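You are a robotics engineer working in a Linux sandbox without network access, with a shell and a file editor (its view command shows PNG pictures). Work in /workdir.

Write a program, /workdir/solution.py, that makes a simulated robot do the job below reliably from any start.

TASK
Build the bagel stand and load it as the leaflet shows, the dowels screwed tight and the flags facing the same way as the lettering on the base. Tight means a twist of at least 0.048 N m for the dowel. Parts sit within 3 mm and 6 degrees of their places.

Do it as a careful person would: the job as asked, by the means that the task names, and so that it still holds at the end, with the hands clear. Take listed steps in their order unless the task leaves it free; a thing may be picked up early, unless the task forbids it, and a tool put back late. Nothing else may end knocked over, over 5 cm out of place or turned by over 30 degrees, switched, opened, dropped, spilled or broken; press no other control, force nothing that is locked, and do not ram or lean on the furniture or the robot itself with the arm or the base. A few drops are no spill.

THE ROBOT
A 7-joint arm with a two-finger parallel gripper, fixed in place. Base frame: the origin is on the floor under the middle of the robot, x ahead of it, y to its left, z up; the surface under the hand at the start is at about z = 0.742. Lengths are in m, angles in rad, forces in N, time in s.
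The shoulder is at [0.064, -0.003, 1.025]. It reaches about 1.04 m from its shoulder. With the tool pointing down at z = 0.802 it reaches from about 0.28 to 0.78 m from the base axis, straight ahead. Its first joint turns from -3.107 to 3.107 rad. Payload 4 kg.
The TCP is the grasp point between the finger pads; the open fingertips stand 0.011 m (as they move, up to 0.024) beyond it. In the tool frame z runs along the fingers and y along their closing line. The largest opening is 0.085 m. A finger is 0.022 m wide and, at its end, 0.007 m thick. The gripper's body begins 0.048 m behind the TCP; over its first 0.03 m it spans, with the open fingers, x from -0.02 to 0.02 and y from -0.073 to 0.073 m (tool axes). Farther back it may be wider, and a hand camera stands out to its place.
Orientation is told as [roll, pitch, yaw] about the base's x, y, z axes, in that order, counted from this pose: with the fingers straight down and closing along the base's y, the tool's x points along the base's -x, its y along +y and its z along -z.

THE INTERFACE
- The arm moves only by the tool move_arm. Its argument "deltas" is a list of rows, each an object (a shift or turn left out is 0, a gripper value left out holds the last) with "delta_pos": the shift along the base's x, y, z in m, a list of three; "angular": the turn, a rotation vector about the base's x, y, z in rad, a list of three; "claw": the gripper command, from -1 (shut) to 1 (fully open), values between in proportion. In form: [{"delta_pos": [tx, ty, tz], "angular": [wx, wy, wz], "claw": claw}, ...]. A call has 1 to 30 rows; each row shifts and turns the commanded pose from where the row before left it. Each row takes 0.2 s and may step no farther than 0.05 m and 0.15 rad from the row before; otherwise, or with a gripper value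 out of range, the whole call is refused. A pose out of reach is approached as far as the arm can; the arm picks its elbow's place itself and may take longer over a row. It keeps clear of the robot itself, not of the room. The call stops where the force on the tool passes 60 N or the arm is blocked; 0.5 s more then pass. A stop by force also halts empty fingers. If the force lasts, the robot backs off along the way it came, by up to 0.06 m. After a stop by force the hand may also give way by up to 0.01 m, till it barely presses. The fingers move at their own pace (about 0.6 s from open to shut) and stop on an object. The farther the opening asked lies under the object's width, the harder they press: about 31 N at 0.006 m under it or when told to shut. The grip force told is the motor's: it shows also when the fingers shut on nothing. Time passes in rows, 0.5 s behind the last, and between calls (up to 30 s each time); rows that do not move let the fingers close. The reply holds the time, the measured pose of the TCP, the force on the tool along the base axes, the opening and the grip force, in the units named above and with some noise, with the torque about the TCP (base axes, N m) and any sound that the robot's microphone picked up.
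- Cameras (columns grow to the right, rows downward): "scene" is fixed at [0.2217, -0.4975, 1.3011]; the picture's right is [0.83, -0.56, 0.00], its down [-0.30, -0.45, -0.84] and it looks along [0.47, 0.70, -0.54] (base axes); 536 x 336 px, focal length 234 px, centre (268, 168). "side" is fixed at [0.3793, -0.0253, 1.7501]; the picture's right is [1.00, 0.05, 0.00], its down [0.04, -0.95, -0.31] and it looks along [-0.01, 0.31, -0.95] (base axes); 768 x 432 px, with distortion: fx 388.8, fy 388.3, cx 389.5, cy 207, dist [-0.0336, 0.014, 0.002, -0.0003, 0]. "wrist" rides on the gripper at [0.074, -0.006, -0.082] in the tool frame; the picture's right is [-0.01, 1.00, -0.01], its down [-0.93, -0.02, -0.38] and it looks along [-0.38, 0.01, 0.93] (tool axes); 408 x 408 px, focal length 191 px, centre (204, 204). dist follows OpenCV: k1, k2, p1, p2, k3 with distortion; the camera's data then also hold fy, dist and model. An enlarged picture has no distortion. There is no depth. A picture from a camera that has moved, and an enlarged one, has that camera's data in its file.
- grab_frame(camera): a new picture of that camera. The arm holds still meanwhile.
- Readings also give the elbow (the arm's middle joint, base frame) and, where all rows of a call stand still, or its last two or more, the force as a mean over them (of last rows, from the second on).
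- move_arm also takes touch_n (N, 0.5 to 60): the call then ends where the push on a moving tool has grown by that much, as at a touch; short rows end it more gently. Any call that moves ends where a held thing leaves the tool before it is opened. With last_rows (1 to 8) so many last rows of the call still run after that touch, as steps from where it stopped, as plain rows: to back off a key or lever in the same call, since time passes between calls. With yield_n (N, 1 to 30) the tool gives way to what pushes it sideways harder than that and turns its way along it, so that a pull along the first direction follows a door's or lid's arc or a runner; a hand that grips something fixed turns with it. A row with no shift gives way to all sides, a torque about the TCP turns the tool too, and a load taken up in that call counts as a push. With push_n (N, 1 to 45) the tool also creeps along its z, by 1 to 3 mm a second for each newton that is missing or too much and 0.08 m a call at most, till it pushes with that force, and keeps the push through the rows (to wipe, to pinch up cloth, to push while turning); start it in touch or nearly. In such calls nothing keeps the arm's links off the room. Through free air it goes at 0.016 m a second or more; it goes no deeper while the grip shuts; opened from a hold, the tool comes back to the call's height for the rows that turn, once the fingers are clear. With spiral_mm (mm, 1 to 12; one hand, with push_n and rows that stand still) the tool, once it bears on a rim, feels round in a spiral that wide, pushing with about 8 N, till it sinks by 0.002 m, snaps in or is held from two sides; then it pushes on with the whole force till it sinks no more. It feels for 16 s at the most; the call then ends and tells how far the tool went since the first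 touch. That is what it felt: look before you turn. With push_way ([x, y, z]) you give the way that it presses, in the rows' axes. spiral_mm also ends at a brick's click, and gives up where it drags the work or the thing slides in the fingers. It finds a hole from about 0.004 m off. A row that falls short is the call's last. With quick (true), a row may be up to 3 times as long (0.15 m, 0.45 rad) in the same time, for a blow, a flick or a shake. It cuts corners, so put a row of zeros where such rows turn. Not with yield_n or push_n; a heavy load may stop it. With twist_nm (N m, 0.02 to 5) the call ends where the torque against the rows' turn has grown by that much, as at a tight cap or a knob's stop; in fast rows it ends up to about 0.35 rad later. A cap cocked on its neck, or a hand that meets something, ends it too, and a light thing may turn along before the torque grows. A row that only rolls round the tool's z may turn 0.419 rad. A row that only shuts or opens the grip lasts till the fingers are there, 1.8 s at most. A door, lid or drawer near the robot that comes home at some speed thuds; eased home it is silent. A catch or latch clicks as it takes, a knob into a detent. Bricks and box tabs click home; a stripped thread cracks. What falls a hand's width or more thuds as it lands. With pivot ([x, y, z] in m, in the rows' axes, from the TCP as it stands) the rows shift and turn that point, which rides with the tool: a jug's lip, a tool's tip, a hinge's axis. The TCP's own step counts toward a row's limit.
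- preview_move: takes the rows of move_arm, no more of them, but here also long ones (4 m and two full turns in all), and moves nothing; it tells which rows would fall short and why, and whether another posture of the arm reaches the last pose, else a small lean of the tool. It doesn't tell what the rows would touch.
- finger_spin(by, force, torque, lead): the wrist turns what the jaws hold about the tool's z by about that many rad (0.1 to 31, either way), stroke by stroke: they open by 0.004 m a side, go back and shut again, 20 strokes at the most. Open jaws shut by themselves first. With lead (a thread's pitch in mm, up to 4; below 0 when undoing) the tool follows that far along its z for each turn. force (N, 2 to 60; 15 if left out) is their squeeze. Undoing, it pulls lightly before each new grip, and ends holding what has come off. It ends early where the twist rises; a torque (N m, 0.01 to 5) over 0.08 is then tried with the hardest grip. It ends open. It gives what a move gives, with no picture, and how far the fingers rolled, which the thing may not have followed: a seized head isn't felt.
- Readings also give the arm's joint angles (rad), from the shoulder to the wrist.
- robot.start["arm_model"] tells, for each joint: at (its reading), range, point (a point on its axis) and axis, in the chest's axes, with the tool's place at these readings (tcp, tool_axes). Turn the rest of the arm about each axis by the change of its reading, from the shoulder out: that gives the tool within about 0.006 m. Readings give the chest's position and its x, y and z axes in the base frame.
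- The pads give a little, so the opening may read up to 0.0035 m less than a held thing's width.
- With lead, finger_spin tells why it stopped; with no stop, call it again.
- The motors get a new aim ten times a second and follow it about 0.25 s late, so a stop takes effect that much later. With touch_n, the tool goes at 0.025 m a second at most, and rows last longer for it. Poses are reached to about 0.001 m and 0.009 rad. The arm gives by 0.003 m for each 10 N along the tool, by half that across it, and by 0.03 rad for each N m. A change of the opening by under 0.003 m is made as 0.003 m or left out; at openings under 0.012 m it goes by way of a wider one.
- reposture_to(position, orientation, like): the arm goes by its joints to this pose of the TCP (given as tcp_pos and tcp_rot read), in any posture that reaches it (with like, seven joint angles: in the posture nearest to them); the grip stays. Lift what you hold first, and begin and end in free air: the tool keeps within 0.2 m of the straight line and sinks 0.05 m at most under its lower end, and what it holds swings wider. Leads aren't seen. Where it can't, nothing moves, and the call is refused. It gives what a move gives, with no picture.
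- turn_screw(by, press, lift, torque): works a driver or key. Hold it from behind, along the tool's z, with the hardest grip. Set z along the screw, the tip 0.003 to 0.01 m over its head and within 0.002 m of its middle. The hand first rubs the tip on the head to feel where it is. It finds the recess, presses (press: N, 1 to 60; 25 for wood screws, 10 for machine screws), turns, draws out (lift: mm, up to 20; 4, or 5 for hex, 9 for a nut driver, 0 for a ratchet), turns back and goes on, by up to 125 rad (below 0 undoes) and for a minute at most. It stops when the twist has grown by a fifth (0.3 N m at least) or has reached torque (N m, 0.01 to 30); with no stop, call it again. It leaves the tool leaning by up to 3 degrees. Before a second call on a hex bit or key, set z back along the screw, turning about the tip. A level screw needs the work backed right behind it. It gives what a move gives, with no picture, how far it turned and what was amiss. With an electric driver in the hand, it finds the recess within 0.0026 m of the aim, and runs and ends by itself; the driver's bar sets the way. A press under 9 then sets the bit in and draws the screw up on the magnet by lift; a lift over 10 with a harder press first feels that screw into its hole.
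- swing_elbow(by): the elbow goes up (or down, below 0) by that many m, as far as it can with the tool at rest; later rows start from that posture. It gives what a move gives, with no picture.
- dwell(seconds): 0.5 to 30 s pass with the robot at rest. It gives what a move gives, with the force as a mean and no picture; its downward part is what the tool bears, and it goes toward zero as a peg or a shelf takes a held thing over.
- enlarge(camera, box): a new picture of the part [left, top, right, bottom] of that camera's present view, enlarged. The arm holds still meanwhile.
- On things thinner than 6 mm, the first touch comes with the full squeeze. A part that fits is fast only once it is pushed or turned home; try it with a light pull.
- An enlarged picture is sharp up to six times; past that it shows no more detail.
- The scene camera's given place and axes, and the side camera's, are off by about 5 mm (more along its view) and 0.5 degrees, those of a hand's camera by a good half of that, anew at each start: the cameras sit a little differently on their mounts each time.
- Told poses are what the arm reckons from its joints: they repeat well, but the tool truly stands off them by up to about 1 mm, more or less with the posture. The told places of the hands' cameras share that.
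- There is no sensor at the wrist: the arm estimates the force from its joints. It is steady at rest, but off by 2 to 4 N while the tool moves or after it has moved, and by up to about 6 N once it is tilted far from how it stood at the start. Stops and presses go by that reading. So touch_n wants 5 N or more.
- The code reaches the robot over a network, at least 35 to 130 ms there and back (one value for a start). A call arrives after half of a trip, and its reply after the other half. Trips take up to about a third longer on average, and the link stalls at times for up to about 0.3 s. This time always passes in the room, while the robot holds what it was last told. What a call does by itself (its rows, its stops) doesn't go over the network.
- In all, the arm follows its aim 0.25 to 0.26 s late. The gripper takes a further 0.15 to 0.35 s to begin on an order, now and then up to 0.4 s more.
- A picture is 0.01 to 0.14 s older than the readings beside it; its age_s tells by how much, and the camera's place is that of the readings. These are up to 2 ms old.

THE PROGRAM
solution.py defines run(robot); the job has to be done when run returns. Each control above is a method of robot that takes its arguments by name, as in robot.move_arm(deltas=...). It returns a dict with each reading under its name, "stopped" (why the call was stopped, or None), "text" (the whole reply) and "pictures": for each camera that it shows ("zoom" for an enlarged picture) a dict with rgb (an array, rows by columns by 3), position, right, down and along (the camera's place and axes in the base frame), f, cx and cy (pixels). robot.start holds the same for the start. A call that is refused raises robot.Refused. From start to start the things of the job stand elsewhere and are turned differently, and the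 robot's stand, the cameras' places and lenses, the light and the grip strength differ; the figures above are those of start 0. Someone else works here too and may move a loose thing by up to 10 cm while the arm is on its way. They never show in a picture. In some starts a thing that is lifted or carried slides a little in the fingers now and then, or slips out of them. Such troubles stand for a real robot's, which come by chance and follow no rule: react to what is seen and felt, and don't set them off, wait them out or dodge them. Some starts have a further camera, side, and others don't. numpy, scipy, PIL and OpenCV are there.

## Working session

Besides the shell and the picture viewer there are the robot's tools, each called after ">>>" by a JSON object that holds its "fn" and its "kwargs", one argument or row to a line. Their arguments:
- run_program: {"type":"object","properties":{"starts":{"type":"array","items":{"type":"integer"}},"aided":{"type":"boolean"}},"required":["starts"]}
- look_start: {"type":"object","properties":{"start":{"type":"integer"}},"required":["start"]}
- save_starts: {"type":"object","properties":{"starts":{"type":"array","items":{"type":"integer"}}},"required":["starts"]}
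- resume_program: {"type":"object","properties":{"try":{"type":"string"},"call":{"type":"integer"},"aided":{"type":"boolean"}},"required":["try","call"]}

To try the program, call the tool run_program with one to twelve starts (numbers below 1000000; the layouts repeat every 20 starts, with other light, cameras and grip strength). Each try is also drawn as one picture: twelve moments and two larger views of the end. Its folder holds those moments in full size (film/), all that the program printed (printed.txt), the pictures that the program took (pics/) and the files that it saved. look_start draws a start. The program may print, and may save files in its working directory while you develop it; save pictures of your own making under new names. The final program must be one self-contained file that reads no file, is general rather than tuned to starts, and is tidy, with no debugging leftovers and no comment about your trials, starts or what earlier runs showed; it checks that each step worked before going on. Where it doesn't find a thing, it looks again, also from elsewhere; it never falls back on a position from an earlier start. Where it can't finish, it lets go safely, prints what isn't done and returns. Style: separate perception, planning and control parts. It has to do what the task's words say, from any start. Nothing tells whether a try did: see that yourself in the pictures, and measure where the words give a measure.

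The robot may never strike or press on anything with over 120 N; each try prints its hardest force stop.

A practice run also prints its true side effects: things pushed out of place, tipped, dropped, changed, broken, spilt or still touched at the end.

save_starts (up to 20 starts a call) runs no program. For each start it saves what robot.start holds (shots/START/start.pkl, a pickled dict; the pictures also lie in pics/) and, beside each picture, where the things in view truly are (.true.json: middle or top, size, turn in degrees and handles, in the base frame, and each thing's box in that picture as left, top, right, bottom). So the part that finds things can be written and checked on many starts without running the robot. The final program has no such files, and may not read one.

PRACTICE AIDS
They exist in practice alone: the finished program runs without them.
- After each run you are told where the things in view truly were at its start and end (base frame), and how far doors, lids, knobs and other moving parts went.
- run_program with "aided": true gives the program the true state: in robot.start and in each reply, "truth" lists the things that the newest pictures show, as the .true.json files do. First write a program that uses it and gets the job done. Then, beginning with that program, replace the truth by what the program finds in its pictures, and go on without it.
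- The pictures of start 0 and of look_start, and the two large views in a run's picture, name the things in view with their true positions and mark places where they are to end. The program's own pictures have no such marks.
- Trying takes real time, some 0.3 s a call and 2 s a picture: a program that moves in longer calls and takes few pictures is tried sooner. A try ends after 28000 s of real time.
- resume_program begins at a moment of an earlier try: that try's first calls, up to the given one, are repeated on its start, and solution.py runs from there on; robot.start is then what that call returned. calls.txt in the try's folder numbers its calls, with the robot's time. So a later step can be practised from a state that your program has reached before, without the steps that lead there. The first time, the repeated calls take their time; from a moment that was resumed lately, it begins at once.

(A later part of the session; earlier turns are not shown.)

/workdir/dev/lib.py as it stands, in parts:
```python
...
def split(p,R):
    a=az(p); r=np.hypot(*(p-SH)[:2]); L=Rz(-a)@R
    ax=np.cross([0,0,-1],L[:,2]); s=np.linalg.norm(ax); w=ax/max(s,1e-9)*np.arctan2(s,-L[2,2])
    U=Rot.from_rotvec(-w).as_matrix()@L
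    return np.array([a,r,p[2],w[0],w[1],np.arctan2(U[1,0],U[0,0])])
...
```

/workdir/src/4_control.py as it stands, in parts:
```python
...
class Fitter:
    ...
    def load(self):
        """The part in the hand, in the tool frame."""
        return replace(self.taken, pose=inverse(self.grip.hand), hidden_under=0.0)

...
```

>>> {"fn": "run_program", "kwargs": {
  "starts": [1083,1061,1058,1009,1102,1015,74,77]
}}

```text
start 1083: the program ran to its end; ended at 1682 s after 703 calls; force stops 0; side effects: none; picture: runs/062_start1083/film.png
truly, at the start (base frame, m): collar middle [0.683, 0.342, 0.739], turned -19.0 degrees; plain mini bagel middle [0.468, 0.236, 0.742], turned -167.0 degrees; plain mini bagel middle [0.303, 0.37, 0.742], turned -121.0 degrees; plain mini bagel middle [0.214, 0.479, 0.742], turned 19.0 degrees; plain flag middle [0.545, 0.596, 0.756], turned -96.0 degrees; collar middle [0.447, 0.622, 0.739], turned 12.0 degrees; cocoa mini bagel middle [0.159, 0.569, 0.742], turned -71.0 degrees; cocoa mini bagel middle [0.823, 0.405, 0.742], turned 69.0 degrees; green tea flag middle [0.603, 0.329, 0.756], turned 1.0 degrees; collar middle [0.405, 0.281, 0.739], turned -72.0 degrees; green tea mini bagel middle [0.603, 0.481, 0.742], turned -102.0 degrees; green tea mini bagel middle [0.077, 0.53, 0.742], turned -44.0 degrees; green tea mini bagel middle [0.645, 0.212, 0.742], turned -90.0 degrees; cocoa flag middle [0.79, 0.468, 0.756], turned 123.0 degrees; dowel middle [0.251, 0.646, 0.806], turned -113.0 degrees; dowel middle [0.294, 0.628, 0.806], turned -113.0 degrees
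truly, at the end (base frame, m): collar middle [0.421, 0.439, 0.767], turned -1.0 degrees; plain mini bagel middle [0.367, 0.504, 0.807], turned -126.0 degrees; plain mini bagel middle [0.368, 0.504, 0.785], turned 174.0 degrees; plain mini bagel middle [0.366, 0.503, 0.828], turned -44.0 degrees; plain flag middle [0.367, 0.504, 0.894], turned -50.0 degrees; collar middle [0.476, 0.375, 0.767], turned 25.0 degrees; cocoa mini bagel middle [0.423, 0.44, 0.785], turned -136.0 degrees; cocoa mini bagel middle [0.422, 0.44, 0.807], turned 47.0 degrees; green tea flag middle [0.422, 0.44, 0.894], turned -50.0 degrees; collar middle [0.367, 0.503, 0.767], turned -11.0 degrees; green tea mini bagel middle [0.477, 0.376, 0.829], turned -123.0 degrees; green tea mini bagel middle [0.477, 0.376, 0.785], turned -94.0 degrees; green tea mini bagel middle [0.477, 0.376, 0.807], turned -46.0 degrees; cocoa flag middle [0.477, 0.376, 0.894], turned 131.0 degrees; dowel middle [0.476, 0.375, 0.817], turned 86.0 degrees; dowel middle [0.421, 0.439, 0.817], turned 117.0 degrees
The stand is built and loaded.
done 17 cpu 89 [206] SETBACK grasp the part is no longer where it was

start 1061: the program ran to its end; ended at 1527 s after 656 calls; force stops 0; side effects: none; picture: runs/062_start1061/film.png
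truly, at the start (base frame, m): collar middle [0.388, 0.649, 0.742], turned 3.0 degrees; plain mini bagel middle [0.463, 0.454, 0.745], turned 179.0 degrees; plain mini bagel middle [0.397, 0.776, 0.745], turned -62.0 degrees; plain mini bagel middle [0.464, 0.13, 0.745], turned 131.0 degrees; plain flag middle [0.562, 0.472, 0.758], turned -76.0 degrees; collar middle [0.249, 0.351, 0.742], turned 57.0 degrees; cocoa mini bagel middle [0.352, 0.289, 0.745], turned 142.0 degrees; cocoa mini bagel middle [0.158, 0.47, 0.745], turned -99.0 degrees; cocoa flag middle [0.557, 0.387, 0.758], turned -4.0 degrees; collar middle [0.368, 0.189, 0.742], turned 54.0 degrees; green tea mini bagel middle [0.572, 0.231, 0.745], turned -98.0 degrees; green tea mini bagel middle [0.485, 0.295, 0.745], turned -2.0 degrees; green tea mini bagel middle [0.169, 0.56, 0.745], turned 28.0 degrees; green tea flag middle [0.465, 0.591, 0.758], turned 81.0 degrees; dowel middle [0.215, 0.718, 0.809], turned -154.0 degrees; dowel middle [0.236, 0.676, 0.809], turned -154.0 degrees
truly, at the end (base frame, m): collar middle [0.422, 0.377, 0.77], turned -4.0 degrees; plain mini bagel middle [0.289, 0.48, 0.831], turned 176.0 degrees; plain mini bagel middle [0.289, 0.481, 0.81], turned -40.0 degrees; plain mini bagel middle [0.289, 0.482, 0.788], turned -148.0 degrees; plain flag middle [0.288, 0.481, 0.897], turned -38.0 degrees; collar middle [0.355, 0.429, 0.77], turned -12.0 degrees; cocoa mini bagel middle [0.355, 0.43, 0.788], turned -149.0 degrees; cocoa mini bagel middle [0.355, 0.429, 0.81], turned -153.0 degrees; cocoa flag middle [0.356, 0.428, 0.897], turned -37.0 degrees; collar middle [0.289, 0.481, 0.77], turned 152.0 degrees; green tea mini bagel middle [0.422, 0.378, 0.81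], turned -21.0 degrees; green tea mini bagel middle [0.422, 0.377, 0.788], turned -10.0 degrees; green tea mini bagel middle [0.422, 0.377, 0.831], turned -11.0 degrees; green tea flag middle [0.422, 0.377, 0.897], turned 143.0 degrees; dowel middle [0.422, 0.377, 0.82], turned -12.0 degrees; dowel middle [0.355, 0.429, 0.82], turned 7.0 degrees
The stand is built and loaded.
done 17 cpu 81 [488] SETBACK fetch no part for the next step is found within the hand's reach; [577] STRAIGHTEN bagel 1.03

start 1058: the program ran to its end; ended at 1594 s after 619 calls; force stops 0; side effects: none; picture: runs/062_start1058/film.png
truly, at the start (base frame, m): collar middle [0.528, 0.142, 0.738], turned 49.0 degrees; plain mini bagel middle [0.42, 0.534, 0.742], turned -92.0 degrees; plain mini bagel middle [0.292, 0.327, 0.742], turned 25.0 degrees; plain mini bagel middle [0.223, 0.409, 0.742], turned -110.0 degrees; plain flag middle [0.349, 0.265, 0.756], turned 139.0 degrees; collar middle [0.125, 0.637, 0.738], turned -103.0 degrees; cocoa mini bagel middle [0.438, 0.189, 0.742], turned 82.0 degrees; cocoa mini bagel middle [0.532, 0.482, 0.742], turned 23.0 degrees; cocoa flag middle [0.664, 0.364, 0.756], turned 23.0 degrees; collar middle [0.546, 0.3, 0.738], turned 134.0 degrees; green tea mini bagel middle [0.474, 0.089, 0.742], turned -76.0 degrees; green tea mini bagel middle [0.206, 0.537, 0.742], turned 30.0 degrees; green tea mini bagel middle [0.122, 0.463, 0.742], turned 58.0 degrees; green tea flag middle [0.57, 0.37, 0.756], turned -44.0 degrees; dowel middle [0.306, 0.702, 0.809], turned -140.0 degrees; dowel middle [0.338, 0.663, 0.809], turned -140.0 degrees
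truly, at the end (base frame, m): collar middle [0.305, 0.482, 0.768], turned 67.0 degrees; plain mini bagel middle [0.306, 0.482, 0.833], turned 165.0 degrees; plain mini bagel middle [0.305, 0.482, 0.787], turned 73.0 degrees; plain mini bagel middle [0.305, 0.482, 0.81], turned 176.0 degrees; plain flag middle [0.305, 0.483, 0.902], turned 138.0 degrees; collar middle [0.438, 0.362, 0.768], turned -160.0 degrees; cocoa mini bagel middle [0.371, 0.423, 0.787], turned 54.0 degrees; cocoa mini bagel middle [0.372, 0.422, 0.81], turned 70.0 degrees; cocoa flag middle [0.371, 0.422, 0.902], turned 137.0 degrees; collar middle [0.371, 0.422, 0.768], turned 123.0 degrees; green tea mini bagel middle [0.438, 0.362, 0.787], turned 15.0 degrees; green tea mini bagel middle [0.438, 0.362, 0.833], turned 33.0 degrees; green tea mini bagel middle [0.438, 0.362, 0.81], turned -13.0 degrees; green tea flag middle [0.438, 0.362, 0.902], turned -42.0 degrees; dowel middle [0.438, 0.362, 0.821], turned 20.0 degrees; dowel middle [0.371, 0.422, 0.821], turned 36.0 degrees
The stand is built and loaded.
done 17 cpu 84

start 1009: the program ran to its end; ended at 1570 s after 692 calls; force stops 0; side effects: none; picture: runs/062_start1009/film.png
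truly, at the start (base frame, m): collar middle [0.577, 0.13, 0.749], turned 89.0 degrees; plain mini bagel middle [0.653, -0.048, 0.753], turned 16.0 degrees; plain mini bagel middle [0.213, 0.411, 0.753], turned 119.0 degrees; plain mini bagel middle [0.725, 0.25, 0.753], turned 52.0 degrees; plain flag middle [0.87, 0.28, 0.766], turned -89.0 degrees; collar middle [0.363, 0.302, 0.749], turned -161.0 degrees; cocoa mini bagel middle [0.674, 0.056, 0.753], turned -52.0 degrees; cocoa mini bagel middle [0.297, 0.465, 0.753], turned 97.0 degrees; green tea flag middle [0.8, 0.114, 0.766], turned -158.0 degrees; collar middle [0.531, 0.03, 0.749], turned -40.0 degrees; green tea mini bagel middle [0.31, 0.385, 0.753], turned -49.0 degrees; green tea mini bagel middle [0.341, 0.223, 0.753], turned -98.0 degrees; green tea mini bagel middle [0.663, 0.32, 0.753], turned 37.0 degrees; cocoa flag middle [0.445, 0.102, 0.766], turned -67.0 degrees; dowel middle [0.426, 0.614, 0.816], turned 178.0 degrees; dowel middle [0.42, 0.564, 0.816], turned 178.0 degrees
truly, at the end (base frame, m): collar middle [0.513, 0.224, 0.777], turned 102.0 degrees; plain mini bagel middle [0.439, 0.374, 0.817], turned 59.0 degrees; plain mini bagel middle [0.438, 0.373, 0.795], turned 26.0 degrees; plain mini bagel middle [0.438, 0.373, 0.838], turned 48.0 degrees; plain flag middle [0.438, 0.374, 0.903], turned -63.0 degrees; collar middle [0.438, 0.374, 0.777], turned -119.0 degrees; cocoa mini bagel middle [0.476, 0.298, 0.817], turned -10.0 degrees; cocoa mini bagel middle [0.476, 0.299, 0.795], turned 30.0 degrees; green tea flag middle [0.475, 0.299, 0.903], turned -63.0 degrees; collar middle [0.476, 0.299, 0.777], turned -58.0 degrees; green tea mini bagel middle [0.513, 0.225,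 0.817], turned -7.0 degrees; green tea mini bagel middle [0.513, 0.225, 0.795], turned -148.0 degrees; green tea mini bagel middle [0.514, 0.224, 0.838], turned 49.0 degrees; cocoa flag middle [0.514, 0.224, 0.903], turned -63.0 degrees; dowel middle [0.513, 0.224, 0.827], turned 172.0 degrees; dowel middle [0.476, 0.299, 0.827], turned -144.0 degrees
The stand is built and loaded.
done 17 cpu 79

start 1102: the program ran to its end; ended at 1476 s after 633 calls; force stops 0; side effects: none; picture: runs/062_start1102/film.png
truly, at the start (base frame, m): collar middle [0.156, 0.401, 0.754], turned 115.0 degrees; plain mini bagel middle [0.131, 0.654, 0.757], turned -62.0 degrees; plain mini bagel middle [0.245, 0.372, 0.757], turned -63.0 degrees; plain mini bagel middle [0.498, 0.415, 0.757], turned 20.0 degrees; plain flag middle [0.467, 0.482, 0.771], turned 157.0 degrees; collar middle [0.073, 0.456, 0.754], turned -65.0 degrees; cocoa mini bagel middle [0.316, 0.655, 0.757], turned -61.0 degrees; cocoa mini bagel middle [0.038, 0.615, 0.757], turned -172.0 degrees; green tea flag middle [0.383, 0.649, 0.771], turned -47.0 degrees; collar middle [0.106, 0.543, 0.754], turned 147.0 degrees; green tea mini bagel middle [0.328, 0.319, 0.757], turned 161.0 degrees; green tea mini bagel middle [0.447, 0.296, 0.757], turned -168.0 degrees; green tea mini bagel middle [0.509, 0.195, 0.757], turned 106.0 degrees; cocoa flag middle [0.434, 0.578, 0.771], turned -131.0 degrees; dowel middle [0.135, 0.775, 0.822], turned -116.0 degrees; dowel middle [0.179, 0.754, 0.822], turned -116.0 degrees
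truly, at the end (base frame, m): collar middle [0.226, 0.527, 0.783], turned 43.0 degrees; plain mini bagel middle [0.226, 0.526, 0.845], turned -75.0 degrees; plain mini bagel middle [0.226, 0.527, 0.801], turned -121.0 degrees; plain mini bagel middle [0.226, 0.526, 0.823], turned 23.0 degrees; plain flag middle [0.225, 0.526, 0.912], turned 151.0 degrees; collar middle [0.301, 0.484, 0.783], turned -137.0 degrees; cocoa mini bagel middle [0.301, 0.485, 0.823], turned -31.0 degrees; cocoa mini bagel middle [0.301, 0.485, 0.801], turned 129.0 degrees; green tea flag middle [0.3, 0.484, 0.912], turned -30.0 degrees; collar middle [0.376, 0.443, 0.783], turned 118.0 degrees; green tea mini bagel middle [0.376, 0.443, 0.801], turned -138.0 degrees; green tea mini bagel middle [0.376, 0.442, 0.823], turned -106.0 degrees; green tea mini bagel middle [0.376, 0.443, 0.845], turned -179.0 degrees; cocoa flag middle [0.376, 0.443, 0.912], turned 151.0 degrees; dowel middle [0.376, 0.442, 0.834], turned -111.0 degrees; dowel middle [0.301, 0.484, 0.834], turned -83.0 degrees
The stand is built and loaded.
done 17 cpu 71

start 1015: the program ran to its end; ended at 13 s after 8 calls; force stops 0; side effects: none; picture: runs/062_start1015/film.png
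truly, at the start (base frame, m): collar middle [0.628, 0.224, 0.74], turned -24.0 degrees; plain mini bagel middle [0.462, 0.181, 0.743], turned 39.0 degrees; plain mini bagel middle [0.174, 0.345, 0.743], turned -42.0 degrees; plain mini bagel middle [0.177, 0.496, 0.743], turned -82.0 degrees; plain flag middle [0.711, 0.444, 0.757], turned -99.0 degrees; collar middle [0.391, 0.142, 0.74], turned -90.0 degrees; cocoa mini bagel middle [0.443, 0.541, 0.743], turned -65.0 degrees; cocoa mini bagel middle [0.314, 0.298, 0.743], turned -128.0 degrees; green tea flag middle [0.504, 0.5, 0.757], turned 9.0 degrees; collar middle [0.319, 0.555, 0.74], turned -87.0 degrees; green tea mini bagel middle [0.511, 0.082, 0.743], turned -153.0 degrees; green tea mini bagel middle [0.085, 0.536, 0.743], turned 5.0 degrees; green tea mini bagel middle [0.576, 0.275, 0.743], turned -121.0 degrees; cocoa flag middle [0.645, 0.326, 0.757], turned 171.0 degrees; dowel middle [0.272, 0.69, 0.808], turned -132.0 degrees; dowel middle [0.303, 0.657, 0.808], turned -132.0 degrees
truly, at the end (base frame, m): collar middle [0.628, 0.224, 0.74], turned -24.0 degrees; plain mini bagel middle [0.462, 0.181, 0.743], turned 39.0 degrees; plain mini bagel middle [0.174, 0.345, 0.743], turned -42.0 degrees; plain mini bagel middle [0.177, 0.496, 0.743], turned -82.0 degrees; plain flag middle [0.711, 0.444, 0.757], turned -99.0 degrees; collar middle [0.391, 0.142, 0.74], turned -90.0 degrees; cocoa mini bagel middle [0.443, 0.541, 0.743], turned -65.0 degrees; cocoa mini bagel middle [0.314, 0.298, 0.743], turned -128.0 degrees; green tea flag middle [0.504, 0.5, 0.757], turned 9.0 degrees; collar middle [0.319, 0.555, 0.74], turned -87.0 degrees; green tea mini bagel middle [0.511, 0.082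, 0.743], turned -153.0 degrees; green tea mini bagel middle [0.085, 0.536, 0.743], turned 5.0 degrees; green tea mini bagel middle [0.576, 0.275, 0.743], turned -121.0 degrees; cocoa flag middle [0.645, 0.326, 0.757], turned 171.0 degrees; dowel middle [0.272, 0.69, 0.808], turned -132.0 degrees; dowel middle [0.303, 0.657, 0.808], turned -132.0 degrees
Stopped because the arm stopped on its way (the arm was blocked (arm near the robot's body); the commanded pose is now the measured one). Not done: the whole stand.
done 0 cpu 0 d (arm near the robot'  ; [6] SETBACK go the arm stopped on its way (the arm was blocked (arm near the robot's body); the commanded pose is now the measured one); [7] search_base the arm was blocked (arm near the robot'  ; [7] SETBACK go the arm stopped on its way (the arm was blocked (arm near the robot's body); the commanded pose is now the measured one); [7] SETBACK persist the arm stopped on its way (the arm was blocked (arm near the robot's body); the commanded pose is now the measured one)

start 74: the program ran to its end; ended at 1497 s after 661 calls; force stops 0; side effects: none; picture: runs/062_start74/film.png
truly, at the start (base frame, m): collar middle [0.172, 0.578, 0.756], turned 109.0 degrees; plain mini bagel middle [0.357, 0.313, 0.76], turned -88.0 degrees; plain mini bagel middle [0.099, 0.599, 0.76], turned 11.0 degrees; plain mini bagel middle [0.181, 0.671, 0.76], turned 27.0 degrees; plain flag middle [0.529, 0.174, 0.773], turned 178.0 degrees; collar middle [0.407, 0.635, 0.756], turned -50.0 degrees; cocoa mini bagel middle [0.456, 0.537, 0.76], turned -127.0 degrees; cocoa mini bagel middle [0.644, 0.238, 0.76], turned -13.0 degrees; green tea flag middle [0.481, 0.297, 0.773], turned -114.0 degrees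; collar middle [0.242, 0.359, 0.756], turned -119.0 degrees; green tea mini bagel middle [0.425, 0.239, 0.76], turned -96.0 degrees; green tea mini bagel middle [0.63, 0.457, 0.76], turned -42.0 degrees; green tea mini bagel middle [0.086, 0.454, 0.76], turned -105.0 degrees; cocoa flag middle [0.302, 0.409, 0.773], turned -18.0 degrees; dowel middle [0.271, 0.766, 0.823], turned -103.0 degrees; dowel middle [0.32, 0.759, 0.823], turned -103.0 degrees
truly, at the end (base frame, m): collar middle [0.374, 0.474, 0.784], turned 24.0 degrees; plain mini bagel middle [0.325, 0.54, 0.802], turned -51.0 degrees; plain mini bagel middle [0.324, 0.539, 0.823], turned -58.0 degrees; plain mini bagel middle [0.324, 0.541, 0.845], turned -42.0 degrees; plain flag middle [0.324, 0.54, 0.909], turned -54.0 degrees; collar middle [0.424, 0.407, 0.784], turned -17.0 degrees; cocoa mini bagel middle [0.374, 0.473, 0.824], turned 136.0 degrees; cocoa mini bagel middle [0.375, 0.473, 0.802], turned 24.0 degrees; green tea flag middle [0.374, 0.474, 0.909], turned -53.0 degrees; collar middle [0.324, 0.54, 0.784], turned 157.0 degrees; green tea mini bagel middle [0.424, 0.407, 0.802], turned -32.0 degrees; green tea mini bagel middle [0.425, 0.407, 0.845], turned -35.0 degrees; green tea mini bagel middle [0.424, 0.407, 0.824], turned 174.0 degrees; cocoa flag middle [0.424, 0.407, 0.909], turned -52.0 degrees; dowel middle [0.324, 0.54, 0.834], turned 93.0 degrees; dowel middle [0.424, 0.406, 0.834], turned 47.0 degrees
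The stand is built and loaded.
done 17 cpu 72 [628] STRAIGHTEN flag 0.81

start 77: the program ran to its end; ended at 1618 s after 657 calls; force stops 0; side effects: none; picture: runs/062_start77/film.png
truly, at the start (base frame, m): collar middle [0.681, 0.215, 0.756], turned 179.0 degrees; plain mini bagel middle [0.269, 0.333, 0.759], turned 146.0 degrees; plain mini bagel middle [0.169, 0.481, 0.759], turned -141.0 degrees; plain mini bagel middle [0.45, 0.193, 0.759], turned -35.0 degrees; plain flag middle [0.828, 0.356, 0.773], turned -79.0 degrees; collar middle [0.468, 0.493, 0.756], turned 166.0 degrees; cocoa mini bagel middle [0.621, 0.266, 0.759], turned -17.0 degrees; cocoa mini bagel middle [0.331, 0.231, 0.759], turned -129.0 degrees; green tea flag middle [0.6, 0.373, 0.773], turned 107.0 degrees; collar middle [0.225, 0.57, 0.756], turned -31.0 degrees; green tea mini bagel middle [0.556, 0.04, 0.759], turned 97.0 degrees; green tea mini bagel middle [0.604, 0.137, 0.759], turned 103.0 degrees; green tea mini bagel middle [0.247, 0.479, 0.759], turned 72.0 degrees; cocoa flag middle [0.776, 0.303, 0.773], turned 78.0 degrees; dowel middle [0.31, 0.645, 0.824], turned -120.0 degrees; dowel middle [0.35, 0.622, 0.824], turned -118.0 degrees
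truly, at the end (base frame, m): collar middle [0.511, 0.299, 0.784], turned -131.0 degrees; plain mini bagel middle [0.381, 0.413, 0.803], turned 76.0 degrees; plain mini bagel middle [0.381, 0.413, 0.847], turned 161.0 degrees; plain mini bagel middle [0.381, 0.413, 0.825], turned -60.0 degrees; plain flag middle [0.381, 0.413, 0.914], turned -41.0 degrees; collar middle [0.446, 0.356, 0.784], turned 64.0 degrees; cocoa mini bagel middle [0.447, 0.356, 0.825], turned -40.0 degrees; cocoa mini bagel middle [0.446, 0.356, 0.803], turned -49.0 degrees; green tea flag middle [0.446, 0.356, 0.914], turned 139.0 degrees; collar middle [0.38, 0.413, 0.784], turned -72.0 degrees; green tea mini bagel middle [0.512, 0.298, 0.803], turned 175.0 degrees; green tea mini bagel middle [0.512, 0.3, 0.847], turned 152.0 degrees; green tea mini bagel middle [0.512, 0.3, 0.825], turned 75.0 degrees; cocoa flag middle [0.511, 0.299, 0.914], turned 139.0 degrees; dowel middle [0.511, 0.299, 0.836], turned 132.0 degrees; dowel middle [0.446, 0.356, 0.836], turned 159.0 degrees
The stand is built and loaded.
done 17 cpu 72
```

```bash
cd /workdir && cut -c1-260 runs/062_start1015/log.txt | grep -v NOTE; cut -c1-300 runs/062_start1015/calls.txt | head -4; python3 - <<'E'
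import pickle,glob,numpy as np
rows=[]
for d in glob.glob('/workdir/shots/*/start.pkl'):
    s=int(d.split('/')[-2]); st=pickle.load(open(d,'rb')); p=np.array(st['tcp_pos']); sh=np.array([0.064,0,0])
    rows.append((round(float(np.arctan2(p[1],p[0]-0.064)),2),s,p.tolist(),st['tcp_rot'],st['joint angles'],st['elbow'],st['chest position']))
for r in sorted(rows):
    if r[1]%20==15: print(r)
rows.sort(); print(rows[0],rows[-1],sep='\n')
E
grep -n "def route" -A36 src/3_planning.py
```

```text
[2] reposture_to search_base 0 {'position': [0.052796067941890956, 0.48928423845603836, 1.0983186247739078], 'orientation': [-4.5311645658130395e-05, 0.25140041294803583, -1.561350135623595], 'like': [1.582834648451254, 0.2399230579080751, 0.0, 1.4437053403955
[3] reposture_to search_base 0 {'position': [0.052796067941890956, 0.48928423845603836, 1.0983186247739078], 'orientation': [-4.5311645658130395e-05, 0.25140041294803583, -1.561350135623595], 'like': [1.582834648451254, 0.2399230579080751, 0.0, 1.4437053403955
[4] reposture_to search_base 0 {'position': [0.052796067941890956, 0.48928423845603836, 1.0983186247739078], 'orientation': [-4.5311645658130395e-05, 0.25140041294803583, -1.561350135623595], 'like': [1.582834648451254, 0.2399230579080751, 0.0, 1.4437053403955
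[5] reposture_to search_base 0 {'position': [0.052796067941890956, 0.48928423845603836, 1.0983186247739078], 'orientation': [-4.5311645658130395e-05, 0.25140041294803583, -1.561350135623595], 'like': [1.582834648451254, 0.2399230579080751, 0.0, 1.4437053403955
[6] reposture_to search_base 0 {'position': [0.052796067941890956, 0.48928423845603836, 1.0983186247739078], 'orientation': [-4.5311645658130395e-05, 0.25140041294803583, -1.561350135623595], 'like': [1.582834648451254, 0.2399230579080751, 0.0, 1.4437053403955
[7] reposture_to search_base 0 {'position': [0.052796067941890956, 0.48928423845603836, 1.0983186247739078], 'orientation': [-4.5311645658130395e-05, 0.25140041294803583, -1.561350135623595], 'like': [1.582834648451254, 0.2399230579080751, 0.0, 1.4437053403955
[8] reposture_to  0 {'position': [0.052796067941890956, 0.48928423845603836, 1.0983186247739078], 'orientation': [-4.5311645658130395e-05, 0.25140041294803583, -1.561350135623595], 'like': [1.582834648451254, 0.2399230579080751, 0.0, 1.443705340395587, 0.00075
1 0.1 s grab_frame
2 2.4 s reposture_to
3 4.1 s reposture_to
4 5.5 s reposture_to
(0.67, 15, [0.4495, 0.3054, 1.0629], [0.0, 0.0, 0.0], [0.595, 0.452, -0.112, 1.222, 0.049, 1.47, 2.442], [0.2151, 0.0979, 1.404], [-0.0, -0.0002, 1.0249])
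(0.75, 1055, [0.3633, 0.2814, 1.0737], [0.0, 0.0, 0.0], [0.646, 0.255, -0.133, 1.477, 0.033, 1.414, 2.363], [0.147, 0.0591, 1.4321], [-0.0001, -0.0001, 1.0248])
(0.83, 1075, [0.3441, 0.3042, 1.0588], [0.0, -0.002, 0.002], [0.817, 0.26, 0.002, 1.513, 0.0, 1.368, 2.327], [0.138, 0.075, 1.431], [0.0001, -0.0001, 1.0249])
(0.85, 1095, [0.3387, 0.3111, 1.0795], [0.0, 0.0, -0.002], [0.801, 0.257, -0.049, 1.452, 0.012, 1.433, 2.292], [0.1381, 0.0731, 1.4321], [0.0, 0.0, 1.0249])
(0.96, 35, [0.3037, 0.3448, 1.0282], [0.0, 0.0, 0.0], [0.934, 0.293, -0.024, 1.569, 0.009, 1.281, 2.182], [0.136, 0.0943, 1.4279], [0.0001, 0.0, 1.0248])
(1.41, 1115, [0.1364, 0.4386, 1.0574], [0.0, 0.002, 0.002], [1.34, 0.333, -0.079, 1.417, 0.024, 1.393, 1.724], [0.0969, 0.132, 1.4231], [0.0001, -0.0001, 1.0249])
(1.45, 1035, [0.1163, 0.4451, 1.0022], [0.0, 0.0, 0.0], [1.389, 0.374, -0.075, 1.541, 0.028, 1.229, 1.672], [0.0931, 0.149, 1.417], [0.0, 0.0, 1.0249])
(1.61, 1015, [0.0487, 0.373, 1.0713], [0.0, 0.0, 0.002], [1.595, 0.154, -0.003, 1.607, 0.002, 1.381, 1.545], [0.064, 0.065, 1.441], [-0.0001, -0.0, 1.0248])
(-0.45, 29, [0.5031, -0.2113, 1.0463], [0.0, 0.0, 0.0], [-0.049, 0.485, 0.667, 1.304, -0.295, 1.45, -2.449], [0.2592, -0.0168, 1.395], [0.0, 0.0001, 1.0248])
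(1.96, 1096, [-0.0844, 0.3666, 1.0552], [0.0, 0.002, 0.0], [1.311, 0.314, -0.853, 1.569, 0.239, 1.367, 0.953], [0.0992, 0.119, 1.4269], [0.0001, -0.0, 1.0247])
675:    def routes(self, start, posture, goal, z):
676-        """Ways to the goal at a height: directly, and with the hand hanging upright halfway."""
677-        reach = self.reach
678-        lifted, over = self.raised(start, z), self.raised(goal, z)
679-        first = posture if is_near(start, lifted, 0.003, 1) else reach.posture(lifted, posture)
680-        middle = (lifted + over)[:3, 3] / 2
681-        for final in reach.usable_postures(goal):
682-            last = reach.posture(over, final)
683-            halfway = pose_of(middle, hand_axes(reach.azimuth(middle) + (first + last)[6] / 2))
684-            yield Route(lifted, [first, last], over)
685-            yield Route(lifted, [first, reach.posture(self.raised(halfway, z)), last], over)
686-
687:    def route(self, start, posture, goal, opening, load=None):
688-        """The lowest way to the goal that keeps clear of things, and neither dips nor strays."""
689-        solids = self.scene.solids()
690-        ends = [self.gaps(pose, opening, solids, load) for pose in (start, goal)]
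691-        wanted = np.minimum(np.minimum(*ends) - 0.002, TRAVEL_GAP)
692-        lowest = self.scene.table + np.clip(min(start[2, 3], goal[2, 3]) - self.scene.table,
693-                                            TRAVEL_HEIGHT, 0.22)
694-
695-        def shortfall(route):
696-            swung = [self.reach.tool_pose(posture) for leg in itertools.pairwise(route.postures)
697-                     for posture in postures_between(*leg, 0.06)]
698-            places = np.array([route.lifted, *swung])[:, :3, 3]
699-            radii = norm((places - self.reach.shoulder)[:, :2], axis=1)
700-            astray = max(0, radii.max() - radii[[0, -1]].max() - 0.03,
701-                         lowest - 0.02 - places[:, 2].min(),
702-                         places[:, 2].max() - places[[0, -1], 2].max() - 0.06)
703-            poses = (line_between(start, route.lifted, 0.02, 1) + swung
704-                     + line_between(route.over, goal, 0.02, 1))
705-            gaps = np.min([self.gaps(pose, opening, solids, load) for pose in poses], axis=0)
706-            return 20 * astray + 200 * np.max(wanted - gaps, initial=0)
707-
708-        return self.cheapest([(rise + 0.04 * route.length, route)
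709-                              for rise in np.arange(0, 0.25, 0.03)
710-                              for route in self.routes(start, posture, goal, lowest + rise)],
711-                             shortfall)[1]
712-
713-    def camera_at(self, eye, heading, pitch):
714-        """The tool's pose that has the camera at eye, looking down and by pitch toward heading."""
715-        axes = hand_axes(heading, pitch + np.arcsin(-self.mount[0, 2]))
716-        return pose_of(eye - axes @ self.mount[:3, 3], axes)
717-
718-    def viewpoint(self, target, slant, start, opening, distance=0.3, side_cost=lambda side: 0):
719-        """An easy pose, near the start, from which the camera sees some points past the fingers.
720-
721-        It looks at about that slant from upright; side_cost weighs the bearings to look from.
722-        """
723-        solids, middle, options = self.scene.solids(), target.mean(axis=0), []
```

View /workdir/runs/062_start1015/film.png

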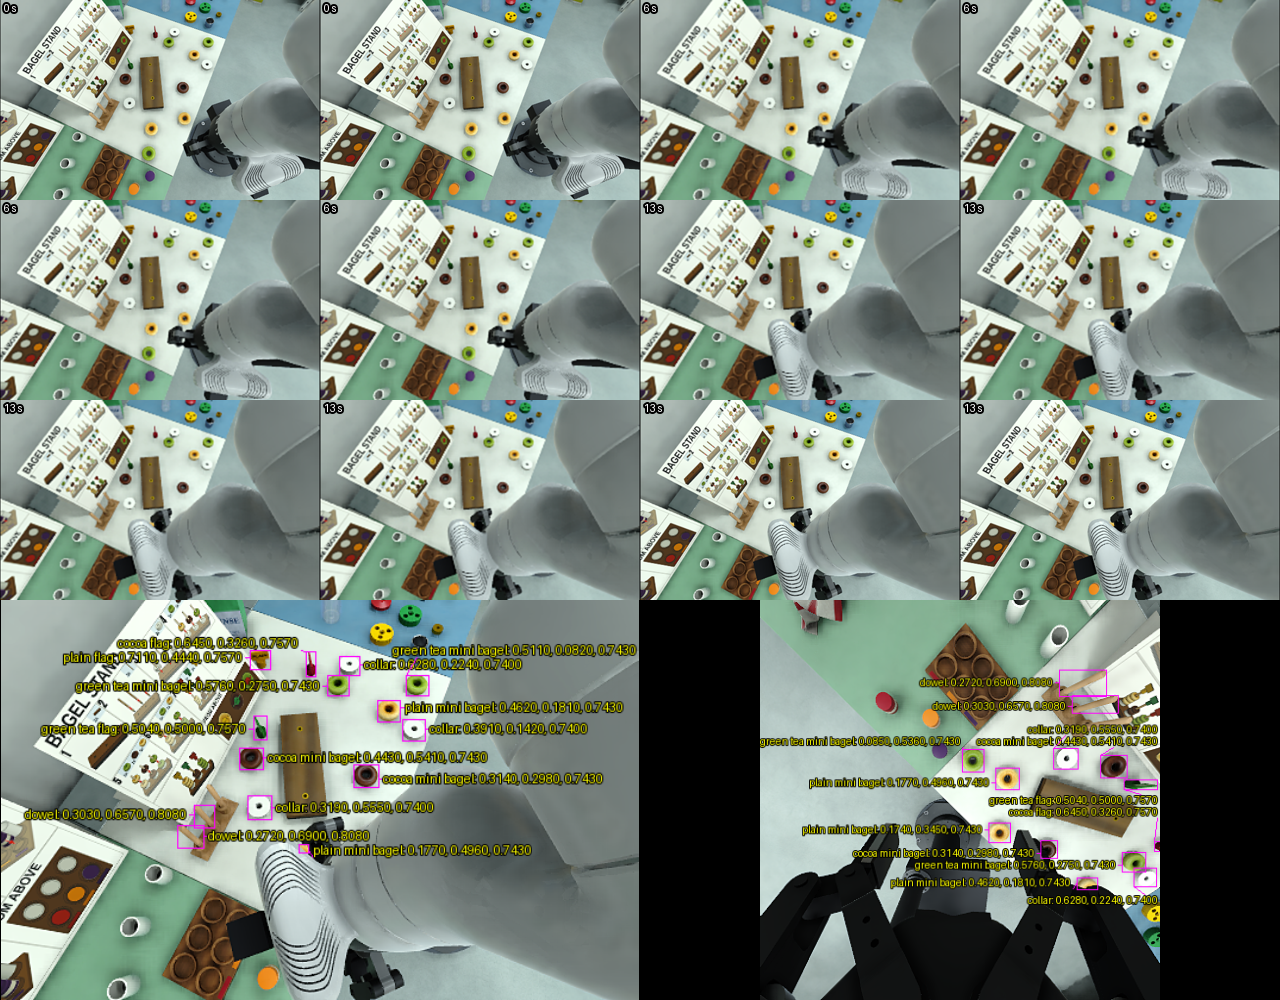

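```bash
cd /workdir && ls src dev runs | head -150 && wc -l src/*
```

```text
dev:
c1.py
c2.py
cal.py
col.py
data.py
drop1.py
drop2.py
e1.py
e2.py
e3.py
e4.py
e5.py
e6.py
e7.py
e8.py
e9.py
ed.py
fits.py
force_skew.py
harness.py
lg.sh
lib.py
lint.py
m.py
md.py
mk.sh
mont.py
only_dc.py
only_dowels.py
only_flags.py
pics.py
res.py
seg.sh
t1.py
t10.py
t11.py
t12.py
t13.py
t14.py
t15.py
t16.py
t17.py
t18.py
t19.py
t2.py
t20.py
t21.py
t22.py
t23.py
t24.py
t25.py
t26.py
t27.py
t28.py
t29.py
t3.py
t30.py
t31.py
t32.py
t33.py
t34.py
t35.py
t36.py
t37.py
t38.py
t39.py
t4.py
t40.py
t41.py
t42.py
t43.py
t44.py
t45.py
t46.py
t47.py
t48.py
t49.py
t5.py
t6.py
t7.py
t8.py
t9.py
tr.py
truth.py

runs:
002_start2
003_start2
004_start2
005_start2
006_start0
006_start19
007_start0
008_start0
009_start0
010_start0
011_start0
012_start0
013_start0
014_start0
015_start0
017_start19
018_start1
018_start20
018_start22
018_start24
018_start26
018_start28
018_start3
018_start5
018_start7
018_start9
019_start11
019_start13
019_start15
019_start17
019_start30
019_start32
019_start34
019_start36
019_start38
020_start19
021_start19
022_start19
023_start19
024_start19
025_start19
026_start19
027_start19
028_start19
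029_start19
030_start19
031_start19
032_start19
033_start19
034_start40
034_start41
035_start41
036_start42
037_start42
038_start42
039_start42
040_start43
040_start44
040_start45
041_start46
041_start47
041_start48
041_start49
   338 src/1_geometry.py
   796 src/2_perception.py
   743 src/3_planning.py
   717 src/4_control.py
  2594 total
```

```bash
cd /workdir && cat runs/062_start1015/calls.txt | cut -c1-400 | head -60; cat runs/062_start1015/printed.txt | cut -c1-400 | head -60
```

```text
1 0.1 s grab_frame
2 2.4 s reposture_to
3 4.1 s reposture_to
4 5.5 s reposture_to
5 6.7 s reposture_to
6 8.0 s reposture_to
7 9.5 s reposture_to
8 13.1 s reposture_to
Stopped because the arm stopped on its way (the arm was blocked (arm near the robot's body); the commanded pose is now the measured one). Not done: the whole stand.
done 0 cpu 0 d (arm near the robot'  ; [6] SETBACK go the arm stopped on its way (the arm was blocked (arm near the robot's body); the commanded pose is now the measured one); [7] search_base the arm was blocked (arm near the robot'  ; [7] SETBACK go the arm stopped on its way (the arm was blocked (arm near the robot's body); the commanded pose is now the measured one); [7] SETBACK persist the arm
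```

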